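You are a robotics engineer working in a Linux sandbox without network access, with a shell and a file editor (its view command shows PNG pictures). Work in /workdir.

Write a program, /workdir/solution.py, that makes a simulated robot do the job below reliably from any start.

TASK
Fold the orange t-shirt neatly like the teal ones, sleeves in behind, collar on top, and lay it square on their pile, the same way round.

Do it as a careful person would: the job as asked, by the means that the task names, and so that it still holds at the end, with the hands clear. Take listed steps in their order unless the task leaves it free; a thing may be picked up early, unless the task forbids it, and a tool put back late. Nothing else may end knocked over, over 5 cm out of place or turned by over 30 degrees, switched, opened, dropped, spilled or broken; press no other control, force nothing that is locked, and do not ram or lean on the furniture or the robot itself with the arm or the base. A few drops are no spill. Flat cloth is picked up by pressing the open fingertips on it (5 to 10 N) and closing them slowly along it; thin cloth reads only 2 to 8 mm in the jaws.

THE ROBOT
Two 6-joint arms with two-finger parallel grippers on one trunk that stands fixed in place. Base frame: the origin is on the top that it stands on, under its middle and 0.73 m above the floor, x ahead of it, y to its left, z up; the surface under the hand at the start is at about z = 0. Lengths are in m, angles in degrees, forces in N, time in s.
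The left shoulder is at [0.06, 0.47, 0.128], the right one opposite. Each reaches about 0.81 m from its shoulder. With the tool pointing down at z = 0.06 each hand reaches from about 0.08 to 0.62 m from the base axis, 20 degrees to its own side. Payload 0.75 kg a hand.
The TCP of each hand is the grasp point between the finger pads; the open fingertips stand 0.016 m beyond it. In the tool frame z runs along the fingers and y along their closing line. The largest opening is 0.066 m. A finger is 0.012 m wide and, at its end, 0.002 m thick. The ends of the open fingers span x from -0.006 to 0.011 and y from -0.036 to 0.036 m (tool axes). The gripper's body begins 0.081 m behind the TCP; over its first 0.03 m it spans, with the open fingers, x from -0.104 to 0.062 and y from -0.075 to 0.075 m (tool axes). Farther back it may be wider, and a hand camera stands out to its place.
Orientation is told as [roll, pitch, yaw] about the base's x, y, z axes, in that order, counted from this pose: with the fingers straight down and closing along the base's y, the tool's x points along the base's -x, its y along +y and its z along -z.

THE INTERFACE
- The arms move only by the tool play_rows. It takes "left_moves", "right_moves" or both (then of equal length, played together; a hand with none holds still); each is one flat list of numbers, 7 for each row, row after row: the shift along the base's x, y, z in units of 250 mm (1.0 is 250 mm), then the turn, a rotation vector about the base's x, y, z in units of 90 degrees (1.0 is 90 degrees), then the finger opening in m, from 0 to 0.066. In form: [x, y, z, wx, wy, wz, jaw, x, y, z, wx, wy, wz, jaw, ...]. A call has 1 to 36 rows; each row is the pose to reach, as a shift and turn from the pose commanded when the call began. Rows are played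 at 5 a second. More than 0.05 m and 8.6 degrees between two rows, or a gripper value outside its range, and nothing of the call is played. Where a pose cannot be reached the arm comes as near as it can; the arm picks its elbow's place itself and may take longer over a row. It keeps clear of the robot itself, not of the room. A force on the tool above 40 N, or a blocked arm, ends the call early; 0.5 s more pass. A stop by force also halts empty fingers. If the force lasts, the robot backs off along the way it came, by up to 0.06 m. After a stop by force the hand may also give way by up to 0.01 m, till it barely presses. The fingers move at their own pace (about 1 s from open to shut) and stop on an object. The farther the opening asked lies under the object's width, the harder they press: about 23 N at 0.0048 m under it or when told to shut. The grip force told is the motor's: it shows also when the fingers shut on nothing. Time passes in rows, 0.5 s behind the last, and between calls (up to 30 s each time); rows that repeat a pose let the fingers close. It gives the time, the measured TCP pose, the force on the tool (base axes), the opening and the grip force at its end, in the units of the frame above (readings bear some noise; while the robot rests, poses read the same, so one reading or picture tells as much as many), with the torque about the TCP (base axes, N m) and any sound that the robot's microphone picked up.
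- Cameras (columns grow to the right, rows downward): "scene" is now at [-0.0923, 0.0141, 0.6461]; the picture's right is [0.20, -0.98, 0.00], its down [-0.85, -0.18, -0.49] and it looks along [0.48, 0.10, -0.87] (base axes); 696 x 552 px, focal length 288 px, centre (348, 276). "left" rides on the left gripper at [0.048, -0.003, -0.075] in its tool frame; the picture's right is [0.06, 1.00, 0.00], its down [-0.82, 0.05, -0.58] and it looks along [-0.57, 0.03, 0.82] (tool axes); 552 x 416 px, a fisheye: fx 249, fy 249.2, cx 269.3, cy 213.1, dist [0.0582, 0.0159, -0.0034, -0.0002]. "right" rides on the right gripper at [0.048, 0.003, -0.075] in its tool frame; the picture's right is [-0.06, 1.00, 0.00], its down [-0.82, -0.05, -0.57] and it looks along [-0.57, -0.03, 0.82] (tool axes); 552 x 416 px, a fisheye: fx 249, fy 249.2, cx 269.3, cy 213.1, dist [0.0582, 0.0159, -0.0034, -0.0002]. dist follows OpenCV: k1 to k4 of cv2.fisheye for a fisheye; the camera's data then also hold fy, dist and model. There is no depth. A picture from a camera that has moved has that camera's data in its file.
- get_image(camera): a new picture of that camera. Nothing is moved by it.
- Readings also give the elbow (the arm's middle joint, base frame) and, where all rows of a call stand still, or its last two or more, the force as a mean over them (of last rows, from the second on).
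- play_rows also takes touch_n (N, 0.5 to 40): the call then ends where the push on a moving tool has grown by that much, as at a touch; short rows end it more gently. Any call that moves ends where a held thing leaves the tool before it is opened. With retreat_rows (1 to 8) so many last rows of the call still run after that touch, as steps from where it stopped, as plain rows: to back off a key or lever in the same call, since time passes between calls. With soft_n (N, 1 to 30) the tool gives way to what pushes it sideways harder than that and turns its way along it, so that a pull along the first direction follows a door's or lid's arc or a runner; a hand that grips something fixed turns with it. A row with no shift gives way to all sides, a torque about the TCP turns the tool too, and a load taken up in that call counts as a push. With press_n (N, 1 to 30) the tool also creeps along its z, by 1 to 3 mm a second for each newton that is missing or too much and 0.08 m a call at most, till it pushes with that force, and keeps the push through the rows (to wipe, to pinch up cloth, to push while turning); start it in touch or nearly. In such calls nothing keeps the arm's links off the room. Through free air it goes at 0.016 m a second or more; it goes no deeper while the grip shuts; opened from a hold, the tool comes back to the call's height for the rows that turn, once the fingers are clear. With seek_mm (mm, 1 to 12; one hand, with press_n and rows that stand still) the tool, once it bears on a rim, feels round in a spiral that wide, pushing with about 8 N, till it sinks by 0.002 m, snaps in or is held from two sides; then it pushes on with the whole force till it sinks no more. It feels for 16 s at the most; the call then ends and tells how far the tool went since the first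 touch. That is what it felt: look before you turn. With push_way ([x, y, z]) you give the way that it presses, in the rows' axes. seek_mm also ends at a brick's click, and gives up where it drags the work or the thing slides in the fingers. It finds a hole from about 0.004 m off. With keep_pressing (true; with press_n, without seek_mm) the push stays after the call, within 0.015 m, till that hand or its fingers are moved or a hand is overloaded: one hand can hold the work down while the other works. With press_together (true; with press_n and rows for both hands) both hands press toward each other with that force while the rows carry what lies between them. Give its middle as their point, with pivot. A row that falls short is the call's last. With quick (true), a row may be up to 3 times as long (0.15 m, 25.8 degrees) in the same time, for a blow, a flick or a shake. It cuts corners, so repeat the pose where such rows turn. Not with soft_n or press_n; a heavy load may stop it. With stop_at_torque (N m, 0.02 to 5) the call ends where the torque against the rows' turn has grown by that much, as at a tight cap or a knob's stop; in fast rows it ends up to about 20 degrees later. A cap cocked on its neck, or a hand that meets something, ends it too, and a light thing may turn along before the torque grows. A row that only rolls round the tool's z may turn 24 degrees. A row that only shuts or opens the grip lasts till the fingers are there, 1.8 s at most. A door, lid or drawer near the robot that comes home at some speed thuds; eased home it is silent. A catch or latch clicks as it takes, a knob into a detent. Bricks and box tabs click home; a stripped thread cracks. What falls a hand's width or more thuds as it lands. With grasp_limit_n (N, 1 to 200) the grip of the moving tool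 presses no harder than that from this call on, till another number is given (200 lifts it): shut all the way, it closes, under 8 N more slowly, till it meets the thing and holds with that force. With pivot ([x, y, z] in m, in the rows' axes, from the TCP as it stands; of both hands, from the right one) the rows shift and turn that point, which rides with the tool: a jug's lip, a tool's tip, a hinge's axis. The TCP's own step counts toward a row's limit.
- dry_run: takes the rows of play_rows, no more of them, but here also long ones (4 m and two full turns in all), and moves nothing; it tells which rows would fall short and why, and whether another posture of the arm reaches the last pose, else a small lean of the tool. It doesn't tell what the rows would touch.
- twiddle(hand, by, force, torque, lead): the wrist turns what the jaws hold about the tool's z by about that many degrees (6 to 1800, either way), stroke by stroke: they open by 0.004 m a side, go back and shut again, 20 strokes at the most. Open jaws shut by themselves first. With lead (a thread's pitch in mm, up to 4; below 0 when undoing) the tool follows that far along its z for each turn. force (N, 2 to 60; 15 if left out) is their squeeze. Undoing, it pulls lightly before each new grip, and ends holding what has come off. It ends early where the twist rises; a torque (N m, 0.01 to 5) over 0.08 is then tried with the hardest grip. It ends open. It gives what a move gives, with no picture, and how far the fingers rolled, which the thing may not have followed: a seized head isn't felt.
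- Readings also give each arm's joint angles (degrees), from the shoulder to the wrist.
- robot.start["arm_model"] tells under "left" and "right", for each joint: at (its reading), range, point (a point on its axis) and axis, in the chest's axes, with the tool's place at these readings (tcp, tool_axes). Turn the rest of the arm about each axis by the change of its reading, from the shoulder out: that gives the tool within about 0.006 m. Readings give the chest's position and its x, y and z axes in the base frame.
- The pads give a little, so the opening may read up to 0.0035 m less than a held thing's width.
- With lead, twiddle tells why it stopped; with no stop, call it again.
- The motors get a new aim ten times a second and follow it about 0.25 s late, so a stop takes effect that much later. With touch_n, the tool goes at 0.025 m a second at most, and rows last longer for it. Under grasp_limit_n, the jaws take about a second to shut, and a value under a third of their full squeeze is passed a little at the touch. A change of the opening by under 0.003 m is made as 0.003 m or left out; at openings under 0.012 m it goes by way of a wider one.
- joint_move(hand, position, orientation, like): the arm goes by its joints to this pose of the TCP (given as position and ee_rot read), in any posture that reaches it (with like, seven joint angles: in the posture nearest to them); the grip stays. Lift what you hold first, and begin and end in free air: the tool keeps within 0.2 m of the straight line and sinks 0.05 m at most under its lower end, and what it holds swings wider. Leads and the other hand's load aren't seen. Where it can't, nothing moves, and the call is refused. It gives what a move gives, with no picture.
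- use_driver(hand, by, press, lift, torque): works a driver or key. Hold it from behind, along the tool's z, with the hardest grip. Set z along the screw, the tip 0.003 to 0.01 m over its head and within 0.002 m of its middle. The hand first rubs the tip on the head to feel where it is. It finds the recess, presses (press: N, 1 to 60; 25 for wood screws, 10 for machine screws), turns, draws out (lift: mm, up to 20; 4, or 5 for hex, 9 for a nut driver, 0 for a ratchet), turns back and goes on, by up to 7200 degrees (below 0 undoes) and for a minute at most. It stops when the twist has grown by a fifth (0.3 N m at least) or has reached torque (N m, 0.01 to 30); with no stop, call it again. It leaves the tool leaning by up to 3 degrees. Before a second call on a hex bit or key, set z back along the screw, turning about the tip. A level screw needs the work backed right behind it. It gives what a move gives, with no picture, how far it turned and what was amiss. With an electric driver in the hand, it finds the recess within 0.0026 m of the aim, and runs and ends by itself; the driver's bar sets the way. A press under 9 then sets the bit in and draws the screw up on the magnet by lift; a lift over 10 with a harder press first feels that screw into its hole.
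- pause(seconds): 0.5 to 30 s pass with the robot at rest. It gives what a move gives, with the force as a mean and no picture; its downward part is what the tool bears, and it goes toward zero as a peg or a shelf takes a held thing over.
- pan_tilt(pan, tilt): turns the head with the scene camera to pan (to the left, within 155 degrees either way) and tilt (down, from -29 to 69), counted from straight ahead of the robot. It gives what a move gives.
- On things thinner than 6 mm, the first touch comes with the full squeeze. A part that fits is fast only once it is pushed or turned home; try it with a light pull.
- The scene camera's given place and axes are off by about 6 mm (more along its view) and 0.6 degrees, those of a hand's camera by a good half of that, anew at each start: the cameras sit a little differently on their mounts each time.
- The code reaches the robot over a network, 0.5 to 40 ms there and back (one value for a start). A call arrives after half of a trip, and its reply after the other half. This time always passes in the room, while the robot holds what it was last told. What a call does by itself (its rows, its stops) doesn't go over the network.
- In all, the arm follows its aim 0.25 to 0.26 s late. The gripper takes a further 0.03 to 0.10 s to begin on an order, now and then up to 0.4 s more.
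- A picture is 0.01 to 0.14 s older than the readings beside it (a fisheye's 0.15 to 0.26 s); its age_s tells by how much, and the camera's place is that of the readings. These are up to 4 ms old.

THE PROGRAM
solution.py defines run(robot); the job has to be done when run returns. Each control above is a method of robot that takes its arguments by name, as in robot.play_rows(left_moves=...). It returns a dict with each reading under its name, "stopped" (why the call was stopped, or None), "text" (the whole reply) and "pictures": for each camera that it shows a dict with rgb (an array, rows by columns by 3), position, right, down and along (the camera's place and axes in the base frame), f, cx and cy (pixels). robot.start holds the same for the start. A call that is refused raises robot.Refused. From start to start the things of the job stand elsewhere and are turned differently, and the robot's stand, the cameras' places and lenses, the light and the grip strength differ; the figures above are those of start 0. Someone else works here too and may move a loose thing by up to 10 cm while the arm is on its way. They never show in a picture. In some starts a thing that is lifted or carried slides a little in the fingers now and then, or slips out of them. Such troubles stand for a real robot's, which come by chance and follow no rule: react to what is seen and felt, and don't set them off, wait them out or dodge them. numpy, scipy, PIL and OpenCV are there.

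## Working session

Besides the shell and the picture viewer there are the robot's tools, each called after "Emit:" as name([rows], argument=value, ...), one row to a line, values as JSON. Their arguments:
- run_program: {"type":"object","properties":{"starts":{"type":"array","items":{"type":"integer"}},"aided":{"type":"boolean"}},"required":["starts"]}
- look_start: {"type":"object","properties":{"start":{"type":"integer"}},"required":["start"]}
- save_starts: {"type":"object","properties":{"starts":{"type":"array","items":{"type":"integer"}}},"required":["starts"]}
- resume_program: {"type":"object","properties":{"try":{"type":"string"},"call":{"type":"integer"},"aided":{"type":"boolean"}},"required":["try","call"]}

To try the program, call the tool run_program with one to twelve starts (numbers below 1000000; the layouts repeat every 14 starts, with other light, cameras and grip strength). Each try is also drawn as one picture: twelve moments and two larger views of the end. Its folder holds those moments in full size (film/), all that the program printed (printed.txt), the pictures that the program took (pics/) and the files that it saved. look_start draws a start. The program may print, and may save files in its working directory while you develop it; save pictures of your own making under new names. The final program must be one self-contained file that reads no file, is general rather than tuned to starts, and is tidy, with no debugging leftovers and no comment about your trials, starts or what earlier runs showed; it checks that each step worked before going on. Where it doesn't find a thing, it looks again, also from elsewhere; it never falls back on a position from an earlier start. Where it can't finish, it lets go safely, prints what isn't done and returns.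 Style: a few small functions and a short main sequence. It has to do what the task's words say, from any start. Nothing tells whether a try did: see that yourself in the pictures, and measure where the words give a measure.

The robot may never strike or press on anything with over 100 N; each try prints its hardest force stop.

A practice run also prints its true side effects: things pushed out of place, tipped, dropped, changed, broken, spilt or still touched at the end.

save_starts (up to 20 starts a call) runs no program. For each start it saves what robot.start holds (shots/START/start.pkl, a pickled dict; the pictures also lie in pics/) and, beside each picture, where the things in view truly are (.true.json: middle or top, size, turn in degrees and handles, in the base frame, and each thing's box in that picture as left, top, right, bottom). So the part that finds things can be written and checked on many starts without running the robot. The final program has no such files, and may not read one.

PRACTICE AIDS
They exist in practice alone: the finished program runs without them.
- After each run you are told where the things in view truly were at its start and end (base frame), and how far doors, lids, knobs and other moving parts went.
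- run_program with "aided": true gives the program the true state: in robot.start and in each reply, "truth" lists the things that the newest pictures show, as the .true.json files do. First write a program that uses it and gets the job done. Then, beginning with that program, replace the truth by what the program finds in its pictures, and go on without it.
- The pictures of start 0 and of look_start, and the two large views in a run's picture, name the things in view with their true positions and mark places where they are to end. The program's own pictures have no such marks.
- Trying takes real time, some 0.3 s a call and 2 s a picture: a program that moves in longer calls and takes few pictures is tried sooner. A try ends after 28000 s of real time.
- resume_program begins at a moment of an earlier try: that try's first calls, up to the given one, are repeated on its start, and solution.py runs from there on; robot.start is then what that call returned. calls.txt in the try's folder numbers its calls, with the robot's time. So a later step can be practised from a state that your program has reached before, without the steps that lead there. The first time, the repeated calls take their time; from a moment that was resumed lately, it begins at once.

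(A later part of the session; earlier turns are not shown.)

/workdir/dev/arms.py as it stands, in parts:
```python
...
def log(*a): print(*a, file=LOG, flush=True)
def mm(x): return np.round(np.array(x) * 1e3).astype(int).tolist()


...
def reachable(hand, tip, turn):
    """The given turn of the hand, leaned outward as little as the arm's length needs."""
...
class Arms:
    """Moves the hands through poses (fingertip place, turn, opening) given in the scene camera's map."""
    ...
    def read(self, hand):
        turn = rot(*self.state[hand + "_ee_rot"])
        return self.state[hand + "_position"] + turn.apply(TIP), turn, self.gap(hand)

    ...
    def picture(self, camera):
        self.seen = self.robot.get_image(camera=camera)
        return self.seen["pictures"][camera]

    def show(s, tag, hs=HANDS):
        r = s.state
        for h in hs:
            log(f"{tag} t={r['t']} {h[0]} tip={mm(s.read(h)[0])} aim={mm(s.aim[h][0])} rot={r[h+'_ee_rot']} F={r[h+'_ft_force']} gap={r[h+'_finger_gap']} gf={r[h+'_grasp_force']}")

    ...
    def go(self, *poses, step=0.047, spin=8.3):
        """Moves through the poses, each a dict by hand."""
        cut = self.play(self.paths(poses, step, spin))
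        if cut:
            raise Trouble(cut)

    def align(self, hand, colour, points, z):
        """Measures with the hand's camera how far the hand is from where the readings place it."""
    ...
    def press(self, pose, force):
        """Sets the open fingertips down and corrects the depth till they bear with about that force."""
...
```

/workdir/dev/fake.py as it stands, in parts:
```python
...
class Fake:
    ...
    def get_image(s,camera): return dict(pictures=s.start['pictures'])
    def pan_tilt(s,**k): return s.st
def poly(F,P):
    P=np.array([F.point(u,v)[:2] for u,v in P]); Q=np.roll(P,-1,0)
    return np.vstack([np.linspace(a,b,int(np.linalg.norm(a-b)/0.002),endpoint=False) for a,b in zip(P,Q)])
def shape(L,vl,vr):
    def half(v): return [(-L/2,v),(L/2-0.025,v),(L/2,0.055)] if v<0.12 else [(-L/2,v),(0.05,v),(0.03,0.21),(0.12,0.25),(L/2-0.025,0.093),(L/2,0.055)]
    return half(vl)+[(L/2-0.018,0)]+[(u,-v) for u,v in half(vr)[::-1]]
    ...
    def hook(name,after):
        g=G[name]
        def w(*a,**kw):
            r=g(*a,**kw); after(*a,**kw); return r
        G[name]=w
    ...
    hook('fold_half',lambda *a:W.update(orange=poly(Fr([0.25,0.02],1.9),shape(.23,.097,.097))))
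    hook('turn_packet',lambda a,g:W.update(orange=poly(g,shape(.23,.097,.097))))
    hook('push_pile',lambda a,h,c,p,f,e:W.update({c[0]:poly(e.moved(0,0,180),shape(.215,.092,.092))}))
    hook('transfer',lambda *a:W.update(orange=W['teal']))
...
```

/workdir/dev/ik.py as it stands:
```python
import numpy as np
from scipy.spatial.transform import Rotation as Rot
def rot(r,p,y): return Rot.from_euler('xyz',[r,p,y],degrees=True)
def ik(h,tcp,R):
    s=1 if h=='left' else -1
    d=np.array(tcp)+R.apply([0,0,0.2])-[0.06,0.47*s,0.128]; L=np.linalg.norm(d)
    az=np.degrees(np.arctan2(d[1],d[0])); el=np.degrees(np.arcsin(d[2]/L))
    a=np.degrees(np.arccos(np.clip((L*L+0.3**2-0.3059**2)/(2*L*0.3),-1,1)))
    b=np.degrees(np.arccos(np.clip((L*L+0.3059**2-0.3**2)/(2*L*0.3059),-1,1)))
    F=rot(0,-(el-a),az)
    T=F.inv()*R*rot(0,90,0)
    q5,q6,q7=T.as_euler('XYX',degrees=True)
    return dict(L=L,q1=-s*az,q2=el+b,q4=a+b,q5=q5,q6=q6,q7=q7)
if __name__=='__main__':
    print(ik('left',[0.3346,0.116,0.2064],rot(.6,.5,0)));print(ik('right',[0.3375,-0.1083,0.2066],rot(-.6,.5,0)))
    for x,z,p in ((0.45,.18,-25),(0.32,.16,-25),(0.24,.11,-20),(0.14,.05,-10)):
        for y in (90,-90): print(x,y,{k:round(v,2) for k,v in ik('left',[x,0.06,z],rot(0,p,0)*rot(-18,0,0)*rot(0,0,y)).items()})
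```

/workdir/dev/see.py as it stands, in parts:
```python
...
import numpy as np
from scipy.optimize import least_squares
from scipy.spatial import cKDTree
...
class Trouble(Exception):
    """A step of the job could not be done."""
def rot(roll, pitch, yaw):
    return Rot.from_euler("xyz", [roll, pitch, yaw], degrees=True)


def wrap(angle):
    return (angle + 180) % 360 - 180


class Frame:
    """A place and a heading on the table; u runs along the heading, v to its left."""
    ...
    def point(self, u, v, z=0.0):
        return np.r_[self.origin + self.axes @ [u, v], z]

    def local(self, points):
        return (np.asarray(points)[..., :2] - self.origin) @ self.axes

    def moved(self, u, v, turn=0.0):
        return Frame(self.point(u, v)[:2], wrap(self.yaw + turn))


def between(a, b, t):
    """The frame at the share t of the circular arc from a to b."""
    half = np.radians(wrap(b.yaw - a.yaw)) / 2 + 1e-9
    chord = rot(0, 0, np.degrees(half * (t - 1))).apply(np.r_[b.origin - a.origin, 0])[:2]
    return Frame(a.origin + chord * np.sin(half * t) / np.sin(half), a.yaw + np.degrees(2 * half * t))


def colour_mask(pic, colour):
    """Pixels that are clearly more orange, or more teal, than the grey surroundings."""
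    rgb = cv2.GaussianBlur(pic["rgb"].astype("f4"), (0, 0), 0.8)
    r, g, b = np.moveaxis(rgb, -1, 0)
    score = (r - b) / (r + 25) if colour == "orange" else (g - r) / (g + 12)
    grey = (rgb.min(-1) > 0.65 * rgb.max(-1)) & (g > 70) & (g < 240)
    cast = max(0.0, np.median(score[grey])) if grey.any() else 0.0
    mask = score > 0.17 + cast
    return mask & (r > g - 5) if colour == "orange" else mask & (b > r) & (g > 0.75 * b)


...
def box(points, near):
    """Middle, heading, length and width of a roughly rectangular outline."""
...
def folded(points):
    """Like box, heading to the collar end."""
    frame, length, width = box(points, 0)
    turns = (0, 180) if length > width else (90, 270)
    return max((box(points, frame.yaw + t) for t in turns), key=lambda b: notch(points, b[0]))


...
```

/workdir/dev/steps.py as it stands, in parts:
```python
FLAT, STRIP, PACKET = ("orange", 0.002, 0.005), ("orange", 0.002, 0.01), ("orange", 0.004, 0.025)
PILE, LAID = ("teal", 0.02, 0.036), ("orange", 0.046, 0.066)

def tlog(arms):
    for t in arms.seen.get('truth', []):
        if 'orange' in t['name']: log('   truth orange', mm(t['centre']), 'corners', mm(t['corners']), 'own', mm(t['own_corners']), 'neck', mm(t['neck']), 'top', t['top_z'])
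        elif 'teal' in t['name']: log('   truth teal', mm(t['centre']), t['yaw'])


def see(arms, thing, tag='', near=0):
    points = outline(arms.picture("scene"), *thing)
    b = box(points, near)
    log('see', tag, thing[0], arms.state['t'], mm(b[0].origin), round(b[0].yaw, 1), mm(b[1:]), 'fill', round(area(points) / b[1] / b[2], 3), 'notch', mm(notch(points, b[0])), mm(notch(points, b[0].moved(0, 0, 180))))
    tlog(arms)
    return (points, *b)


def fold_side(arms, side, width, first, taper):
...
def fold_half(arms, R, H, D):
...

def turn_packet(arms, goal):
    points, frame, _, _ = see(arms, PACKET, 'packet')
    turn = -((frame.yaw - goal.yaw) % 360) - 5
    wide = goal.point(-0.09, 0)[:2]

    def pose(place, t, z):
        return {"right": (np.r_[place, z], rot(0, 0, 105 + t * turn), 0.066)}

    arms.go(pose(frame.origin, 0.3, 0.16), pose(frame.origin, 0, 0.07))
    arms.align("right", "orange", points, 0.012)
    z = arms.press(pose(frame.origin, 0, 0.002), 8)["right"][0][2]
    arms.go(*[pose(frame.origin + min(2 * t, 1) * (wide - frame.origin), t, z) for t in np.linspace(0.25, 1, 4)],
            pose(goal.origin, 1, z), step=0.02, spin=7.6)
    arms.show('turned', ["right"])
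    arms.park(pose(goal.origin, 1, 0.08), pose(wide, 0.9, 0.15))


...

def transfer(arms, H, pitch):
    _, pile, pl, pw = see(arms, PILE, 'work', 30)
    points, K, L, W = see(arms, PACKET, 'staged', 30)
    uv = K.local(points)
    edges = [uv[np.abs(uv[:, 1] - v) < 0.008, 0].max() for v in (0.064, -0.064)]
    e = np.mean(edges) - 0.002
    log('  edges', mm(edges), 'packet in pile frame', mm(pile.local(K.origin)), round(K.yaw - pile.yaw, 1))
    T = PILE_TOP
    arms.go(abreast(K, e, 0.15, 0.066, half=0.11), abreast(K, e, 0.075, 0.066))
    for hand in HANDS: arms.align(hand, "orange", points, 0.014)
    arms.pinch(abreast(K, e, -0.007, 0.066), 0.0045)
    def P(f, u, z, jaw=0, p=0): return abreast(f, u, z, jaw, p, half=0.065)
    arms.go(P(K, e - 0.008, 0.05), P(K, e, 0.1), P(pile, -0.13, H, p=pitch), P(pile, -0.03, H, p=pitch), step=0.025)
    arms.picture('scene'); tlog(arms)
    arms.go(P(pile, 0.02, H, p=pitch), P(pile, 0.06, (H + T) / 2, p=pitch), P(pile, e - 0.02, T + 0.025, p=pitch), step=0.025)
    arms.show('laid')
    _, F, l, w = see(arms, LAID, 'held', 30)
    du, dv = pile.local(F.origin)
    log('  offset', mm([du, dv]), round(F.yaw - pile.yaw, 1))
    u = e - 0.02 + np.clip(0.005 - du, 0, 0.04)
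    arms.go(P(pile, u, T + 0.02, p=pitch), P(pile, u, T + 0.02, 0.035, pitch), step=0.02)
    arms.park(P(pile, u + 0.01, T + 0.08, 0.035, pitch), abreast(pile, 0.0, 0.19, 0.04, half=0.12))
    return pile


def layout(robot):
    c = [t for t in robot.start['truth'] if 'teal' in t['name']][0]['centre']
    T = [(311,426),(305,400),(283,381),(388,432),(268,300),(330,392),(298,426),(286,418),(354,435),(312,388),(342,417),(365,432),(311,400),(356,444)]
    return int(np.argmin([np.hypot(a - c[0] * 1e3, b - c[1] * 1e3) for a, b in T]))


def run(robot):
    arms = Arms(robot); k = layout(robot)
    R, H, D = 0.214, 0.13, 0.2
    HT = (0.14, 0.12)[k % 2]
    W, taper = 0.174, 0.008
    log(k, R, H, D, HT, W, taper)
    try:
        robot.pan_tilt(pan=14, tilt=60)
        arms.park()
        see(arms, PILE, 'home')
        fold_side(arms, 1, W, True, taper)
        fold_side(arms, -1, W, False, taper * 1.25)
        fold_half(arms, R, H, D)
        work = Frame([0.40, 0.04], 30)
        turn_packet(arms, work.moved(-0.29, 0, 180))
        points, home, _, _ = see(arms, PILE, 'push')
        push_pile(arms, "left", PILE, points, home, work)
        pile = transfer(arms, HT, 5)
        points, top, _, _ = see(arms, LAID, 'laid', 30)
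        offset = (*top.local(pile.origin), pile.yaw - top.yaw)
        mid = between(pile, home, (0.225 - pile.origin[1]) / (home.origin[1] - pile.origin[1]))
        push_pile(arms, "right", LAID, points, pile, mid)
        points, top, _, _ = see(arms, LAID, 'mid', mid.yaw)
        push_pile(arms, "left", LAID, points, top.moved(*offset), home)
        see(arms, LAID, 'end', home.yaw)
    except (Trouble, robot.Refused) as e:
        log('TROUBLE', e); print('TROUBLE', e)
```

```bash
cd /workdir && ls runs/015_start58/film | tail -4; python3 - <<'E'
import sys; sys.path.insert(0,'dev')
from view import *
im=cv2.imread('runs/015_start58/film.png'); print(im.shape)
E
grep -hE "^turned|see staged|^work" runs/014*/log.txt | cut -c1-120
```

```text
08_105s.png
09_111s.png
10_126s.png
11_139s.png
(1000, 1280, 3)
work [308, 120] 0 stage [218, -150]
turned t=71.7 r tip=[201, -150, 13] aim=[200, -150, 2] rot=[0.3, -1.0, 127.2] F=[-1.8, -3.2, 12.7] gap=0.0655 gf=0.0
see staged orange 92.0 [216, -159] 1.6 [222, 170] fill 0.925 notch 2 8
work [340, 120] 0 stage [250, -150]
turned t=77.0 r tip=[236, -157, 10] aim=[234, -156, 2] rot=[0.9, -0.5, 144.7] F=[2.8, 1.5, 10.9] gap=0.0639 gf=0.0
see staged orange 95.5 [242, -148] -8.1 [240, 183] fill 0.902 notch 1 9
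work [296, 120] 0 stage [206, -150]
turned t=75.1 r tip=[213, -142, 8] aim=[215, -140, 2] rot=[1.4, -0.6, 135.6] F=[-2.0, -3.9, 4.9] gap=0.0657 gf=0.1
see staged orange 95.2 [201, -142] 0.2 [238, 184] fill 0.933 notch 2 6
work [371, 120] 0 stage [281, -150]
turned t=70.0 r tip=[290, -157, 11] aim=[287, -155, 2] rot=[0.2, -0.4, 138.0] F=[0.8, -4.0, 11.1] gap=0.064 gf=0.1
see staged orange 90.2 [284, -148] -6.7 [223, 189] fill 0.914 notch 2 11
work [331, 120] 0 stage [241, -150]
turned t=74.9 r tip=[235, -154, 14] aim=[235, -154, 7] rot=[0.3, -0.8, 133.7] F=[-2.7, -3.2, 12.2] gap=0.0655 gf=0.1
see staged orange 92.9 [234, -158] -2.1 [225, 177] fill 0.925 notch 4 11
work [340, 120] 0 stage [250, -150]
turned t=77.3 r tip=[256, -151, 15] aim=[255, -150, 7] rot=[1.0, -0.7, 138.6] F=[-1.2, -3.1, 7.9] gap=0.0654 gf=0.1
see staged orange 95.3 [237, -152] 2.4 [239, 172] fill 0.938 notch 3 12
work [340, 120] 0 stage [250, -150]
turned t=70.3 r tip=[256, -152, 12] aim=[254, -151, 2] rot=[0.7, -0.8, 138.7] F=[-1.5, -5.6, 9.1] gap=0.0654 gf=0.0
see staged orange 88.7 [255, -147] -2.6 [225, 188] fill 0.919 notch 0 12
work [325, 120] 0 stage [235, -150]
turned t=66.0 r tip=[234, -132, 11] aim=[230, -134, 2] rot=[-1.1, -1.1, 139.1] F=[1.8, 0.3, 13.8] gap=0.0637 gf=0.1
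see staged orange 86.8 [229, -162] 2.3 [231, 181] fill 0.935 notch -1 10
work [340, 120] 0 stage [250, -150]
turned t=67.2 r tip=[254, -153, 11] aim=[253, -152, 2] rot=[0.9, -0.8, 136.1] F=[-0.2, -1.8, 9.5] gap=0.0656 gf=0.0
see staged orange 86.0 [238, -148] 0.2 [244, 176] fill 0.934 notch 2 11
work [340, 120] 0 stage [250, -150]
turned t=78.1 r tip=[241, -146, 14] aim=[241, -144, 7] rot=[0.9, -0.8, 137.1] F=[1.3, -1.0, 10.4] gap=0.0658 gf=0.1
see staged orange 97.5 [245, -166] -2.8 [233, 172] fill 0.928 notch -1 11
work [288, 120] 0 stage [198, -150]
turned t=74.8 r tip=[215, -156, 12] aim=[211, -156, 2] rot=[0.4, -0.6, 133.4] F=[1.9, -1.6, 12.7] gap=0.0642 gf=0.0
see staged orange 94.9 [205, -142] -4.0 [243, 182] fill 0.93 notch 4 10
work [340, 120] 0 stage [250, -150]
turned t=70.6 r tip=[247, -173, 13] aim=[246, -173, 2] rot=[0.5, -0.9, 137.2] F=[-0.9, -1.4, 10.9] gap=0.0655 gf=0.0
see staged orange 91.4 [238, -163] 1.8 [229, 167] fill 0.937 notch -1 10
```

View /workdir/runs/015_start62/film.png

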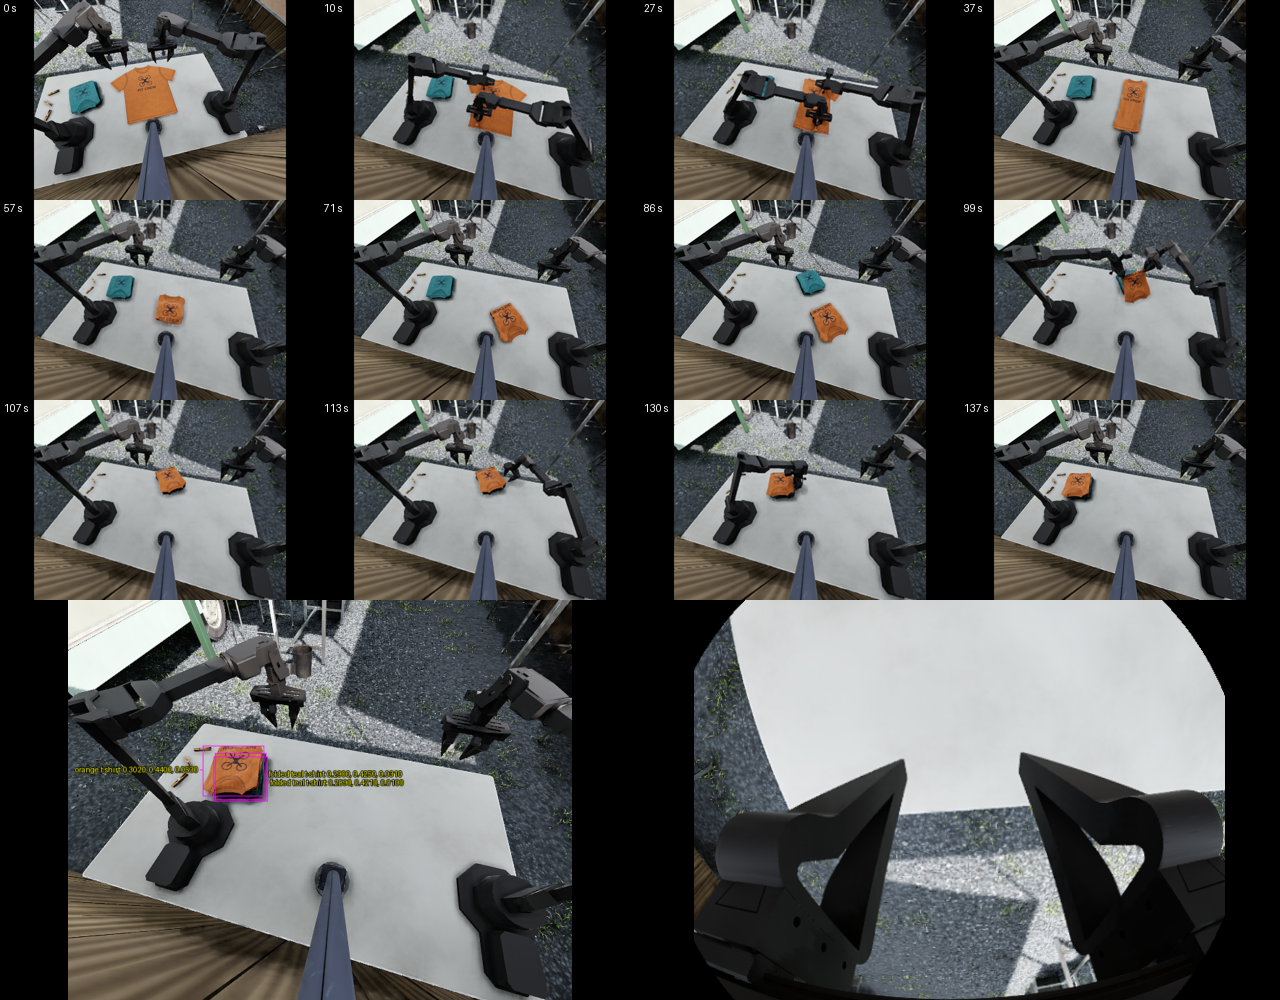

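```bash
cd /workdir && for k in 57 58 59 60 62 63; do echo $k; grep -E -A2 "see (push|work|mid|end)" runs/015_start$k/log.txt | grep -E "^see|teal \[.*31\]" | cut -c1-62 | paste - - ; grep -E "  push |align" runs/015_start$k/log.txt | tail -4 | sed -E 's/([0-9]\.[0-9])[0-9]+/\1/g'; done; grep -h "see staged" runs/015*/log.txt | cut -c1-80
```

```text
57
see push teal 82.6 [313, 407] 20.7 [217, 182] fill 0.938 notch	   truth teal [305, 400, 31] 111.0
see work teal 96.8 [428, 19] 27.4 [217, 184] fill 0.932 notch 	   truth teal [421, 12, 31] 117.0
see mid orange 133.2 [350, 246] 19.5 [230, 184] fill 0.916 not	   truth teal [341, 232, 31] 105.0
see end orange 147.8 [321, 431] 15.3 [230, 186] fill 0.91 notc	   truth teal [313, 414, 31] 102.0
  push right u -14 du dv [28, 213] turn -3.5 from [428, 19] 27.4 goal [361, 223] 23.8
  align right [  4.7 -15.7   4.5] [-1.2 -0.6 -2.3] [1.  1.9] 73
  push left u -10 du dv [22, 169] turn 4.0 from [346, 240] 16.6 goal [313, 407] 20.7
  align left [19.4 -4.2  4.5] [ 1.4 -6.  -1.5] [1.  1.9] 53
58
see push teal 75.4 [294, 389] -5.7 [212, 184] fill 0.945 notch	   truth teal [283, 381, 31] 84.0
see work teal 90.2 [403, 37] 33.9 [219, 186] fill 0.918 notch 	   truth teal [389, 27, 31] 122.0
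see mid orange 125.6 [344, 201] 8.9 [228, 194] fill 0.89 notch	   truth teal [330, 194, 31] 93.0
see end orange 139.4 [327, 381] -3.5 [225, 191] fill 0.91 notc	   truth teal [316, 373, 31] 81.0
  push right u -6 du dv [-11, 199] turn -21.1 from [403, 37] 33.9 goal [314, 216] 12.7
  align right [-11.4  21.7   4.5] [-2.5  2.8 -5.8] [1.  1.8] 75
  push left u 18 du dv [-49, 192] turn -11.2 from [342, 197] 5.5 goal [294, 389] -5.6
  align left [-5.4 23.9  5.6] [ 0.3  0.7 -2.3] [1.3 2.2] 104
59
see push teal 74.8 [382, 428] 7.6 [209, 179] fill 0.904 notch 	   truth teal [388, 432, 31] 97.0
see work teal 88.4 [435, 62] 35.5 [212, 176] fill 0.936 notch 	   truth teal [442, 58, 31] 123.0
see mid orange 125.3 [392, 204] 28.8 [239, 192] fill 0.905 not	   truth teal [408, 204, 31] 108.0
see end orange 139.2 [368, 438] 19.7 [241, 194] fill 0.903 not	   truth teal [382, 443, 31] 97.0
  push right u -30 du dv [38, 162] turn -12.4 from [435, 62] 35.4 goal [390, 222] 23.0
  align right [-22.3   0.9   6.8] [-0.1 -1.7  0.6] [1.1 2.1] 104
  push left u -26 du dv [47, 220] turn -12.0 from [388, 202] 19.6 goal [382, 428] 7.5
  align left [-12.4  -5.5   1.7] [ 1.5 -0.3 -0.3] [0.9 1.6] 75
60
see push teal 81.3 [263, 295] 23.0 [216, 182] fill 0.931 notch	   truth teal [268, 300, 31] 113.0
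see work teal 94.4 [363, 21] 15.3 [214, 182] fill 0.939 notch 	   truth teal [368, 25, 31] 105.0
see mid orange 135.0 [296, 218] 22.9 [242, 197] fill 0.918 not	   truth teal [303, 227, 31] 109.0
see end orange 148.7 [270, 287] 23.3 [243, 199] fill 0.918 not	   truth teal [275, 298, 31] 109.0
  push right u 4 du dv [-3, 218] turn 5.6 from [363, 21] 15.3 goal [292, 226] 21.0
  align right [-4.3  1.1  2.8] [-3.2  4.3 -0.5] [0.9 1.5] 67
  push left u 10 du dv [-5, 80] turn 3.5 from [297, 222] 19.4 goal [263, 295] 22.9
  align left [-6.1 16.4 -0.8] [-2.4  0.8  1.7] [1.5 6.9] 78
62
see push teal 71.0 [301, 429] 13.8 [212, 182] fill 0.941 notch	   truth teal [298, 426, 31] 104.0
see work teal 85.7 [445, 68] 35.0 [220, 183] fill 0.919 notch 	   truth teal [443, 58, 31] 126.0
see mid orange 122.3 [372, 214] 20.5 [228, 187] fill 0.907 not	   truth teal [370, 197, 31] 109.0
see end orange 136.6 [294, 440] 14.5 [221, 183] fill 0.924 not	   truth teal [290, 425, 31] 102.0
  push right u -10 du dv [8, 170] turn -9.2 from [445, 68] 34.9 goal [366, 218] 25.7
  align right [-9.1 11.1  4.3] [ 0.5  6.  -0.6] [1.9 4.1] 68
  push left u -2 du dv [-4, 232] turn -7.4 from [375, 209] 21.1 goal [301, 429] 13.7
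  align left [-6.5  3.1  1.6] [-2.4  5.1 -0.6] [1.8 2.5] 66
63
see push teal 67.3 [283, 423] 0.9 [212, 182] fill 0.939 notch 	   truth teal [286, 418, 31] 90.0
see work teal 82.1 [395, 36] 31.8 [215, 182] fill 0.924 notch 	   truth teal [396, 23, 31] 120.0
see mid orange 119.1 [305, 235] 13.6 [229, 185] fill 0.92 notc	   truth teal [332, 224, 31] 103.0
see end orange 133.0 [289, 444] -2.4 [225, 184] fill 0.948 not	   truth teal [313, 425, 31] 87.0
  push right u -8 du dv [1, 198] turn -15.0 from [395, 36] 31.8 goal [314, 217] 16.7
  align right [-14.  -12.6   2.4] [-0.  -0.2 -0.8] [1.2 2.2] 75
  push left u -6 du dv [0, 200] turn -11.7 from [307, 225] 12.5 goal [283, 423] 0.8
  align left [-5.1  3.8  6.2] [ 2.3  0.4 -1.4] [1.3 3.2] 49
see staged orange 85.0 [188, -110] 65.0 [219, 184] fill 0.905 notch -1 9
see staged orange 96.8 [160, -111] 39.5 [225, 177] fill 0.914 notch -2 10
see staged orange 90.2 [140, -100] 26.1 [230, 186] fill 0.904 notch -3 12
see staged orange 88.4 [163, -114] 33.3 [238, 187] fill 0.931 notch 0 10
see staged orange 94.4 [142, -122] 32.1 [241, 190] fill 0.921 notch -1 9
see staged orange 85.1 [151, -112] 46.0 [233, 183] fill 0.917 notch 2 9
see staged orange 85.7 [153, -114] 36.4 [225, 181] fill 0.915 notch -2 11
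see staged orange 82.1 [168, -116] 49.0 [231, 173] fill 0.937 notch -1 9
```

```bash
cd /workdir && cp dev/steps.py dev/steps_015.py && python3 - <<'E'
s=open('dev/see.py').read()
a=s.index('def between'); b=s.index('def colour_mask')
s=s[:a]+'''def route(a, b, count=13):
    """Frames on a smooth curve from a to b that always runs along their v axis."""
    span = np.linalg.norm(b.origin - a.origin) * np.sign(a.local(b.origin)[1])
    curve = CubicHermiteSpline([0, 1], [a.origin, b.origin], [span * a.axes[:, 1], span * b.axes[:, 1]])
    return [Frame(curve(t), np.degrees(np.arctan2(*(curve(t, 1) / span * [-1, 1])))) for t in np.linspace(0, 1, count)]


'''+s[b:]
s=s.replace("from scipy.optimize","from scipy.interpolate import CubicHermiteSpline\nfrom scipy.optimize")
open('dev/see.py','w').write(s)
s=open('dev/steps.py').read()
a=s.index('def turn_packet'); b=s.index('def transfer')
s=s[:a]+'''def turn_packet(arms, goal, sense):
    for attempt in range(4):
        points = see(arms, PACKET, 'packet', goal.yaw)[0]
        frame = folded(points)[0] if attempt or not sense else box(points, 0)[0]
        turn, miss = wrap(goal.yaw - frame.yaw), goal.local(frame.origin)
        log('  twist', round(turn, 1), mm(miss))
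        if abs(turn) < 10 and -0.015 < miss[0] < 0.05 and abs(miss[1]) < 0.03:
            return
        big = abs(turn) > 90
        if big and sense > 0: turn %= 360
        turn *= 1.03
        via = np.array([0.26, -0.17]) if big else (frame.origin + goal.origin) / 2
        first = (-45 if turn > 0 else 135) if big else wrap(frame.yaw - 180)

        def pose(t, z):
            place = (1 - t) ** 2 * frame.origin + 2 * t * (1 - t) * via + t ** 2 * goal.origin
            return {"right": (np.r_[place, z], rot(0, 0, first + t * turn), 0.066)}

        arms.go(pose(0, 0.14), pose(0, 0.07))
        arms.align("right", "orange", points, 0.016)
        z = arms.press(pose(0, -0.001), 12)["right"][0][2]
        arms.go(*[pose(t, z) for t in np.linspace(0, 1, 9 if big else 4)[1:]], step=0.02, spin=7.6)
        arms.show('turned', ["right"])
        arms.park(pose(1, 0.08), pose(0.75, 0.15))
    raise Trouble("the packet would not turn")


def push_pile(arms, hand, thing, points, frames, lean, heights):
    way = np.sign(frames[0].local(frames[-1].origin)[1])
    length = np.linalg.norm(frames[-1].origin - frames[0].origin)
    bend = np.gradient(np.radians([f.yaw for f in frames]), length / (len(frames) - 1))
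    offsets, heights = np.clip(way * 0.006 * bend, -0.03, 0.03), np.linspace(*heights, len(frames))
    log('  push', hand, 'u', mm(offsets), 'yaws', [round(f.yaw) for f in frames], 'from', mm(frames[0].origin), 'goal', mm(frames[-1].origin))

    def pose(i, back, z=None):
        frame, v = frames[i], -way * (0.09 + back)
        u = next(u for u in np.arange(offsets[i], 0.1, 0.002) if np.hypot(*(frame.point(u, v)[:2] - [0.06, 0.47])) > 0.198)
        turn = reachable(hand, frame.point(u, v), rot(0, 0, frame.yaw) * rot(way * lean, 0, 0) * rot(0, 0, way * 90))
        rise = 0.033 * abs(turn.apply([0, 1, 0])[2])
        return {hand: (frame.point(u, v, rise + (heights[i] if z is None else z)), turn, 0.066)}

    arms.go(pose(0, 0.04, 0.16), pose(0, 0.04, 0.09))
    arms.align(hand, thing[0], points, thing[2] - 0.008)
    arms.go(pose(0, 0.04, 0.02), pose(0, 0.04, -0.002), step=0.024)
    arms.show('low', [hand])
    arms.go(pose(0, 0.03), *[pose(i, 0) for i in range(len(frames) // 2)], step=0.021)
    arms.show('pushing', [hand])
    arms.go(*[pose(i, 0) for i in range(len(frames) // 2, len(frames))], step=0.021)
    arms.show('pushed', [hand])
    arms.park(pose(-1, 0.025, 0.02), pose(-1, 0.04, 0.14))


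'''+s[b:]
a=s.index('def run(')
s=s[:a]+'''def run(robot):
    arms = Arms(robot); k = layout(robot)
    R, H, D = 0.214, (0.13, 0.11)[k // 2 % 2], 0.2
    HT = (0.11, 0.085)[k % 2]
    W, taper = 0.172, 0.008
    sense = (1, -1)[k % 3 == 0]
    log(k, R, H, D, HT, W, taper, sense)
    try:
        robot.pan_tilt(pan=14, tilt=60)
        arms.park()
        see(arms, PILE, 'home')
        fold_side(arms, 1, W, True, taper)
        fold_side(arms, -1, W, False, taper * 1.25)
        fold_half(arms, R, H, D)
        work = Frame([0.38, 0.0], 30)
        turn_packet(arms, work.moved(-0.3, 0, 180), sense)
        points, home, _, _ = see(arms, PILE, 'push')
        push_pile(arms, "left", PILE, points, route(home, work), 8, (0.005, 0.005))
        pile = see(arms, PILE, 'arrived', 30)[1]
        turn_packet(arms, pile.moved(-0.3, 0, 180), 0)
        pile = transfer(arms, HT, 5)
        points, top, _, _ = see(arms, LAID, 'laid', 30)
        arms.go({"left": (pile.point(-0.11, 0, 0.2), rot(0, 0, pile.yaw), 0.066)}); arms.picture("left"); arms.park()  # dev
        offset = (*top.local(pile.origin), pile.yaw - top.yaw)
        frames = route(pile, home, 17)
        frames = frames[:1 + int(np.argmin([abs(f.origin[1] - 0.17) for f in frames]))]
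        push_pile(arms, "right", LAID, points, frames, 20, (0.012, 0.012))
        points, top, _, _ = see(arms, LAID, 'mid', frames[-1].yaw)
        push_pile(arms, "left", LAID, points, route(top.moved(*offset), home, 9), 16, (0.016, 0.008))
        see(arms, LAID, 'end', home.yaw)
    except (Trouble, robot.Refused) as e:
        log('TROUBLE', e); print('TROUBLE', e)
'''
s=s.replace("arms.go(P(K, e - 0.008, 0.05), P(K, e, 0.1), P(pile, -0.13, H, p=pitch)","arms.go(P(K, e - 0.004, 0.05), P(K, e + 0.01, 0.08), P(pile, -0.13, H, p=pitch)")
s=s.replace("P(pile, 0.06, (H + T) / 2, p=pitch)","P(pile, 0.06, (H + T + 0.025) / 2, p=pitch)")
s=s.replace("    log('see', tag, thing[0], arms.state['t']","    log('see', tag, thing[0], arms.state['t']").replace("    tlog(arms)\n    return (points, *b)","    tlog(arms); log('   pic', tag, arms.shots)\n    return (points, *b)")
s=s.replace("    arms.picture('scene'); tlog(arms)\n","    arms.picture('scene'); tlog(arms); log('   pic', 'drag', arms.shots)\n")
open('dev/steps.py','w').write(s)
s=open('dev/arms.py').read()
s=s.replace("        self.seen = self.robot.get_image(camera=camera)\n","        self.seen = self.robot.get_image(camera=camera)\n        self.shots = getattr(self, 'shots', 0) + (camera == 'scene')  # dev\n")
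open('dev/arms.py','w').write(s)
f=open('dev/fake.py').read()
f=f.replace("hook('push_pile',lambda a,h,c,p,f,e:W.update({c[0]:poly(e.moved(0,0,180),shape(.215,.092,.092))}))","hook('push_pile',lambda a,h,c,p,f,*e:W.update({c[0]:poly(f[-1].moved(0,0,180),shape(.215,.092,.092))}))")
f=f.replace("    hook('turn_packet',lambda a,g:W.update(orange=poly(g,shape(.23,.097,.097))))\n","""    tp=G['turn_packet']
    def tp2(a,g,*r):
        pk=a.park
        def park(*v): pk(*v); W.update(orange=poly(g,shape(.23,.097,.097)))
        a.park=park; tp(a,g,*r); a.park=pk
    G['turn_packet']=tp2
""")
open('dev/fake.py','w').write(f)
E
cat dev/see.py dev/arms.py dev/steps.py > solution.py; python3 dev/fake.py 0 1 2 3 4 5 6 7 8 9 10 11 12 13| cut -c1-250
```

```text
  push left u [-18, -17, -16, -14, -13, -12, -11, -10, -10, -9, -9, -9, -9] yaws [-19, -13, -7, -2, 3, 7, 11, 14, 18, 21, 24, 27, 30] from [311, 426] goal [380, 0]
  push right u [-8, -8, -8, -9, -9, -9, -10, -10] yaws [30, 28, 26, 23, 21, 19, 16, 14] from [380, 0] goal [307, 181]
  push left u [-10, -11, -11, -12, -13, -15, -16, -18, -19] yaws [14, 11, 7, 4, 0, -4, -9, -14, -19] from [308, 181] goal [311, 426]
0 0.214 0.13 0.2 0.11 0.172 0.008 -1
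  push left u [19, 17, 13, 9, 5, 2, -2, -6, -10, -14, -18, -22, -23] yaws [21, 15, 10, 7, 4, 3, 3, 5, 7, 11, 16, 22, 30] from [305, 400] goal [380, 0]
  push right u [-24, -23, -20, -17, -14, -11, -8, -6] yaws [30, 24, 19, 15, 11, 8, 6, 4] from [380, 0] goal [337, 171]
  push left u [-3, -2, 1, 4, 7, 11, 14, 17, 18] yaws [4, 3, 3, 4, 6, 8, 12, 16, 21] from [338, 171] goal [305, 400]
1 0.214 0.13 0.2 0.085 0.172 0.008 1
  push left u [-13, -13, -12, -11, -11, -10, -9, -9, -8, -8, -7, -7, -7] yaws [-6, -2, 2, 6, 9, 12, 15, 18, 21, 23, 26, 28, 30] from [284, 381] goal [380, 0]
  push right u [-7, -7, -7, -7, -8, -8, -8, -8] yaws [30, 28, 27, 25, 23, 21, 19, 17] from [380, 0] goal [309, 160]
  push left u [-9, -9, -9, -10, -11, -12, -13, -13, -14] yaws [17, 15, 13, 10, 7, 4, 1, -2, -6] from [310, 160] goal [284, 381]
2 0.214 0.11 0.2 0.11 0.172 0.008 1
  push left u [20, 17, 13, 8, 4, 0, -5, -9, -14, -20, -25, -30, -30] yaws [7, 0, -5, -9, -10, -11, -10, -8, -4, 2, 10, 19, 30] from [389, 432] goal [380, 0]
  push right u [-30, -30, -29, -25, -20, -16, -12, -10] yaws [30, 22, 14, 8, 2, -2, -6, -8] from [380, 0] goal [360, 182]
  push left u [-6, -4, -1, 3, 6, 10, 14, 17, 19] yaws [-8, -10, -11, -11, -9, -7, -3, 1, 7] from [360, 181] goal [389, 432]
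3 0.214 0.11 0.2 0.085 0.172 0.008 -1
  push left u [9, 8, 6, 4, 2, 0, -2, -4, -6, -8, -10, -12, -13] yaws [23, 21, 19, 18, 17, 17, 17, 18, 20, 21, 24, 27, 30] from [268, 300] goal [380, 0]
  push right u [-13, -13, -11, -10, -8, -7, -5, -4, -2, -2] yaws [30, 27, 25, 23, 21, 20, 19, 18, 17, 17] from [380, 0] goal [314, 167]
  push left u [1, 1, 2, 3, 4, 5, 6, 7, 8] yaws [17, 17, 18, 18, 19, 19, 20, 22, 23] from [315, 167] goal [268, 300]
4 0.214 0.13 0.2 0.11 0.172 0.008 1
  push left u [14, 12, 9, 5, 2, -1, -5, -8, -12, -16, -19, -23, -24] yaws [11, 7, 3, 1, 0, 0, 1, 3, 6, 10, 16, 22, 30] from [331, 392] goal [380, 0]
  push right u [-25, -24, -21, -19, -16, -13, -10, -9] yaws [30, 24, 19, 14, 10, 7, 4, 2] from [380, 0] goal [341, 165]
  push left u [-5, -4, -1, 1, 4, 7, 9, 12, 13] yaws [2, 1, 0, 0, 1, 2, 4, 7, 11] from [341, 165] goal [331, 392]
5 0.214 0.13 0.2 0.085 0.172 0.008 1
  push left u [11, 9, 7, 4, 1, -1, -4, -6, -9, -12, -15, -17, -19] yaws [14, 10, 7, 6, 5, 5, 5, 7, 10, 13, 18, 24, 30] from [299, 426] goal [380, 0]
  push right u [-19, -18, -16, -14, -12, -10, -8, -7] yaws [30, 25, 21, 17, 13, 11, 8, 7] from [380, 0] goal [328, 180]
  push left u [-4, -3, -1, 1, 3, 5, 7, 9, 10] yaws [7, 5, 5, 5, 5, 7, 8, 11, 14] from [329, 180] goal [299, 426]
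6 0.214 0.11 0.2 0.11 0.172 0.008 -1
  push left u [-5, -5, -5, -6, -6, -7, -7, -8, -8, -9, -10, -10, -11] yaws [0, 2, 3, 5, 7, 9, 11, 14, 17, 20, 23, 26, 30] from [287, 418] goal [380, 0]
  push right u [-11, -10, -10, -9, -9, -8, -8, -8] yaws [30, 27, 25, 22, 20, 18, 15, 13] from [380, 0] goal [313, 175]
  push left u [-7, -7, -6, -6, -6, -5, -5, -5, -5] yaws [13, 11, 10, 8, 6, 4, 3, 1, 0] from [313, 176] goal [287, 418]
7 0.214 0.11 0.2 0.085 0.172 0.008 1
  push left u [4, 3, 1, -1, -3, -5, -8, -10, -12, -15, -18, -20, -21] yaws [-4, -5, -6, -6, -5, -3, -1, 2, 6, 11, 16, 23, 30] from [355, 435] goal [380, 0]
  push right u [-21, -21, -19, -17, -15, -13, -11, -10] yaws [30, 25, 19, 15, 11, 7, 4, 1] from [380, 0] goal [336, 183]
  push left u [-8, -7, -5, -4, -2, -1, 1, 3, 3] yaws [1, -1, -3, -4, -5, -6, -6, -5, -4] from [337, 183] goal [355, 435]
8 0.214 0.13 0.2 0.11 0.172 0.008 1
  push left u [-7, -7, -8, -8, -8, -9, -9, -10, -10, -11, -12, -13, -13] yaws [-6, -4, -1, 1, 3, 6, 9, 12, 15, 18, 22, 26, 30] from [313, 388] goal [380, 0]
  push right u [-13, -13, -12, -12, -11, -11, -10, -10] yaws [30, 27, 24, 21, 18, 16, 14, 11] from [380, 0] goal [321, 163]
  push left u [-9, -9, -8, -8, -8, -8, -8, -7, -7] yaws [11, 9, 7, 4, 2, 0, -2, -4, -6] from [322, 163] goal [313, 388]
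9 0.214 0.13 0.2 0.085 0.172 0.008 -1
  push left u [13, 11, 8, 5, 1, -2, -5, -8, -12, -16, -20, -23, -24] yaws [8, 4, 0, -2, -3, -3, -1, 1, 4, 9, 15, 22, 30] from [343, 417] goal [380, 0]
  push right u [-25, -24, -22, -19, -16, -13, -10, -9] yaws [30, 24, 18, 13, 9, 5, 2, 0] from [380, 0] goal [342, 175]
  push left u [-6, -4, -2, 1, 3, 6, 9, 11, 13] yaws [0, -1, -2, -3, -2, -1, 2, 4, 8] from [343, 175] goal [343, 417]
10 0.214 0.11 0.2 0.11 0.172 0.008 1
  push left u [-7, -7, -7, -8, -9, -10, -11, -12, -13, -15, -16, -18, -18] yaws [-17, -15, -12, -10, -7, -4, 0, 4, 8, 13, 18, 24, 30] from [365, 432] goal [380, 0]
  push right u [-18, -18, -17, -16, -14, -13, -12, -12] yaws [30, 25, 21, 17, 13, 9, 6, 3] from [380, 0] goal [331, 183]
  push left u [-10, -10, -9, -9, -8, -8, -7, -7, -7] yaws [3, 0, -3, -6, -8, -11, -13, -15, -17] from [331, 183] goal [365, 432]
11 0.214 0.11 0.2 0.085 0.172 0.008 1
  push left u [-19, -18, -16, -15, -14, -13, -11, -11, -10, -9, -9, -9, -9] yaws [-18, -12, -6, -1, 3, 7, 11, 15, 18, 21, 24, 27, 30] from [311, 400] goal [380, 0]
  push right u [-8, -8, -9, -9, -9, -9, -10, -10] yaws [30, 28, 26, 24, 21, 19, 17, 14] from [380, 0] goal [311, 170]
  push left u [-11, -11, -12, -13, -14, -16, -17, -19, -20] yaws [14, 11, 8, 5, 1, -3, -8, -13, -18] from [311, 170] goal [311, 400]
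12 0.214 0.13 0.2 0.11 0.172 0.008 -1
  push left u [-8, -8, -8, -9, -9, -10, -10, -11, -12, -13, -15, -16, -16] yaws [-17, -14, -11, -8, -5, -2, 2, 5, 9, 14, 19, 24, 30] from [356, 444] goal [380, 0]
  push right u [-16, -16, -15, -14, -13, -12, -12] yaws [30, 26, 22, 18, 14, 11, 7] from [380, 0] goal [329, 160]
  push left u [-10, -10, -10, -9, -9, -8, -8, -8, -8] yaws [7, 4, 1, -3, -6, -9, -12, -14, -17] from [329, 160] goal [356, 444]
13 0.214 0.13 0.2 0.085 0.172 0.008 1
0 126.10000000000002
1 127.10000000000001
2 128.10000000000002
3 124.90000000000003
4 126.90000000000002
5 127.30000000000003
6 125.50000000000003
7 127.70000000000002
8 127.30000000000001
9 125.90000000000003
10 126.90000000000002
11 127.10000000000001
12 126.10000000000002
13 126.70000000000002
```

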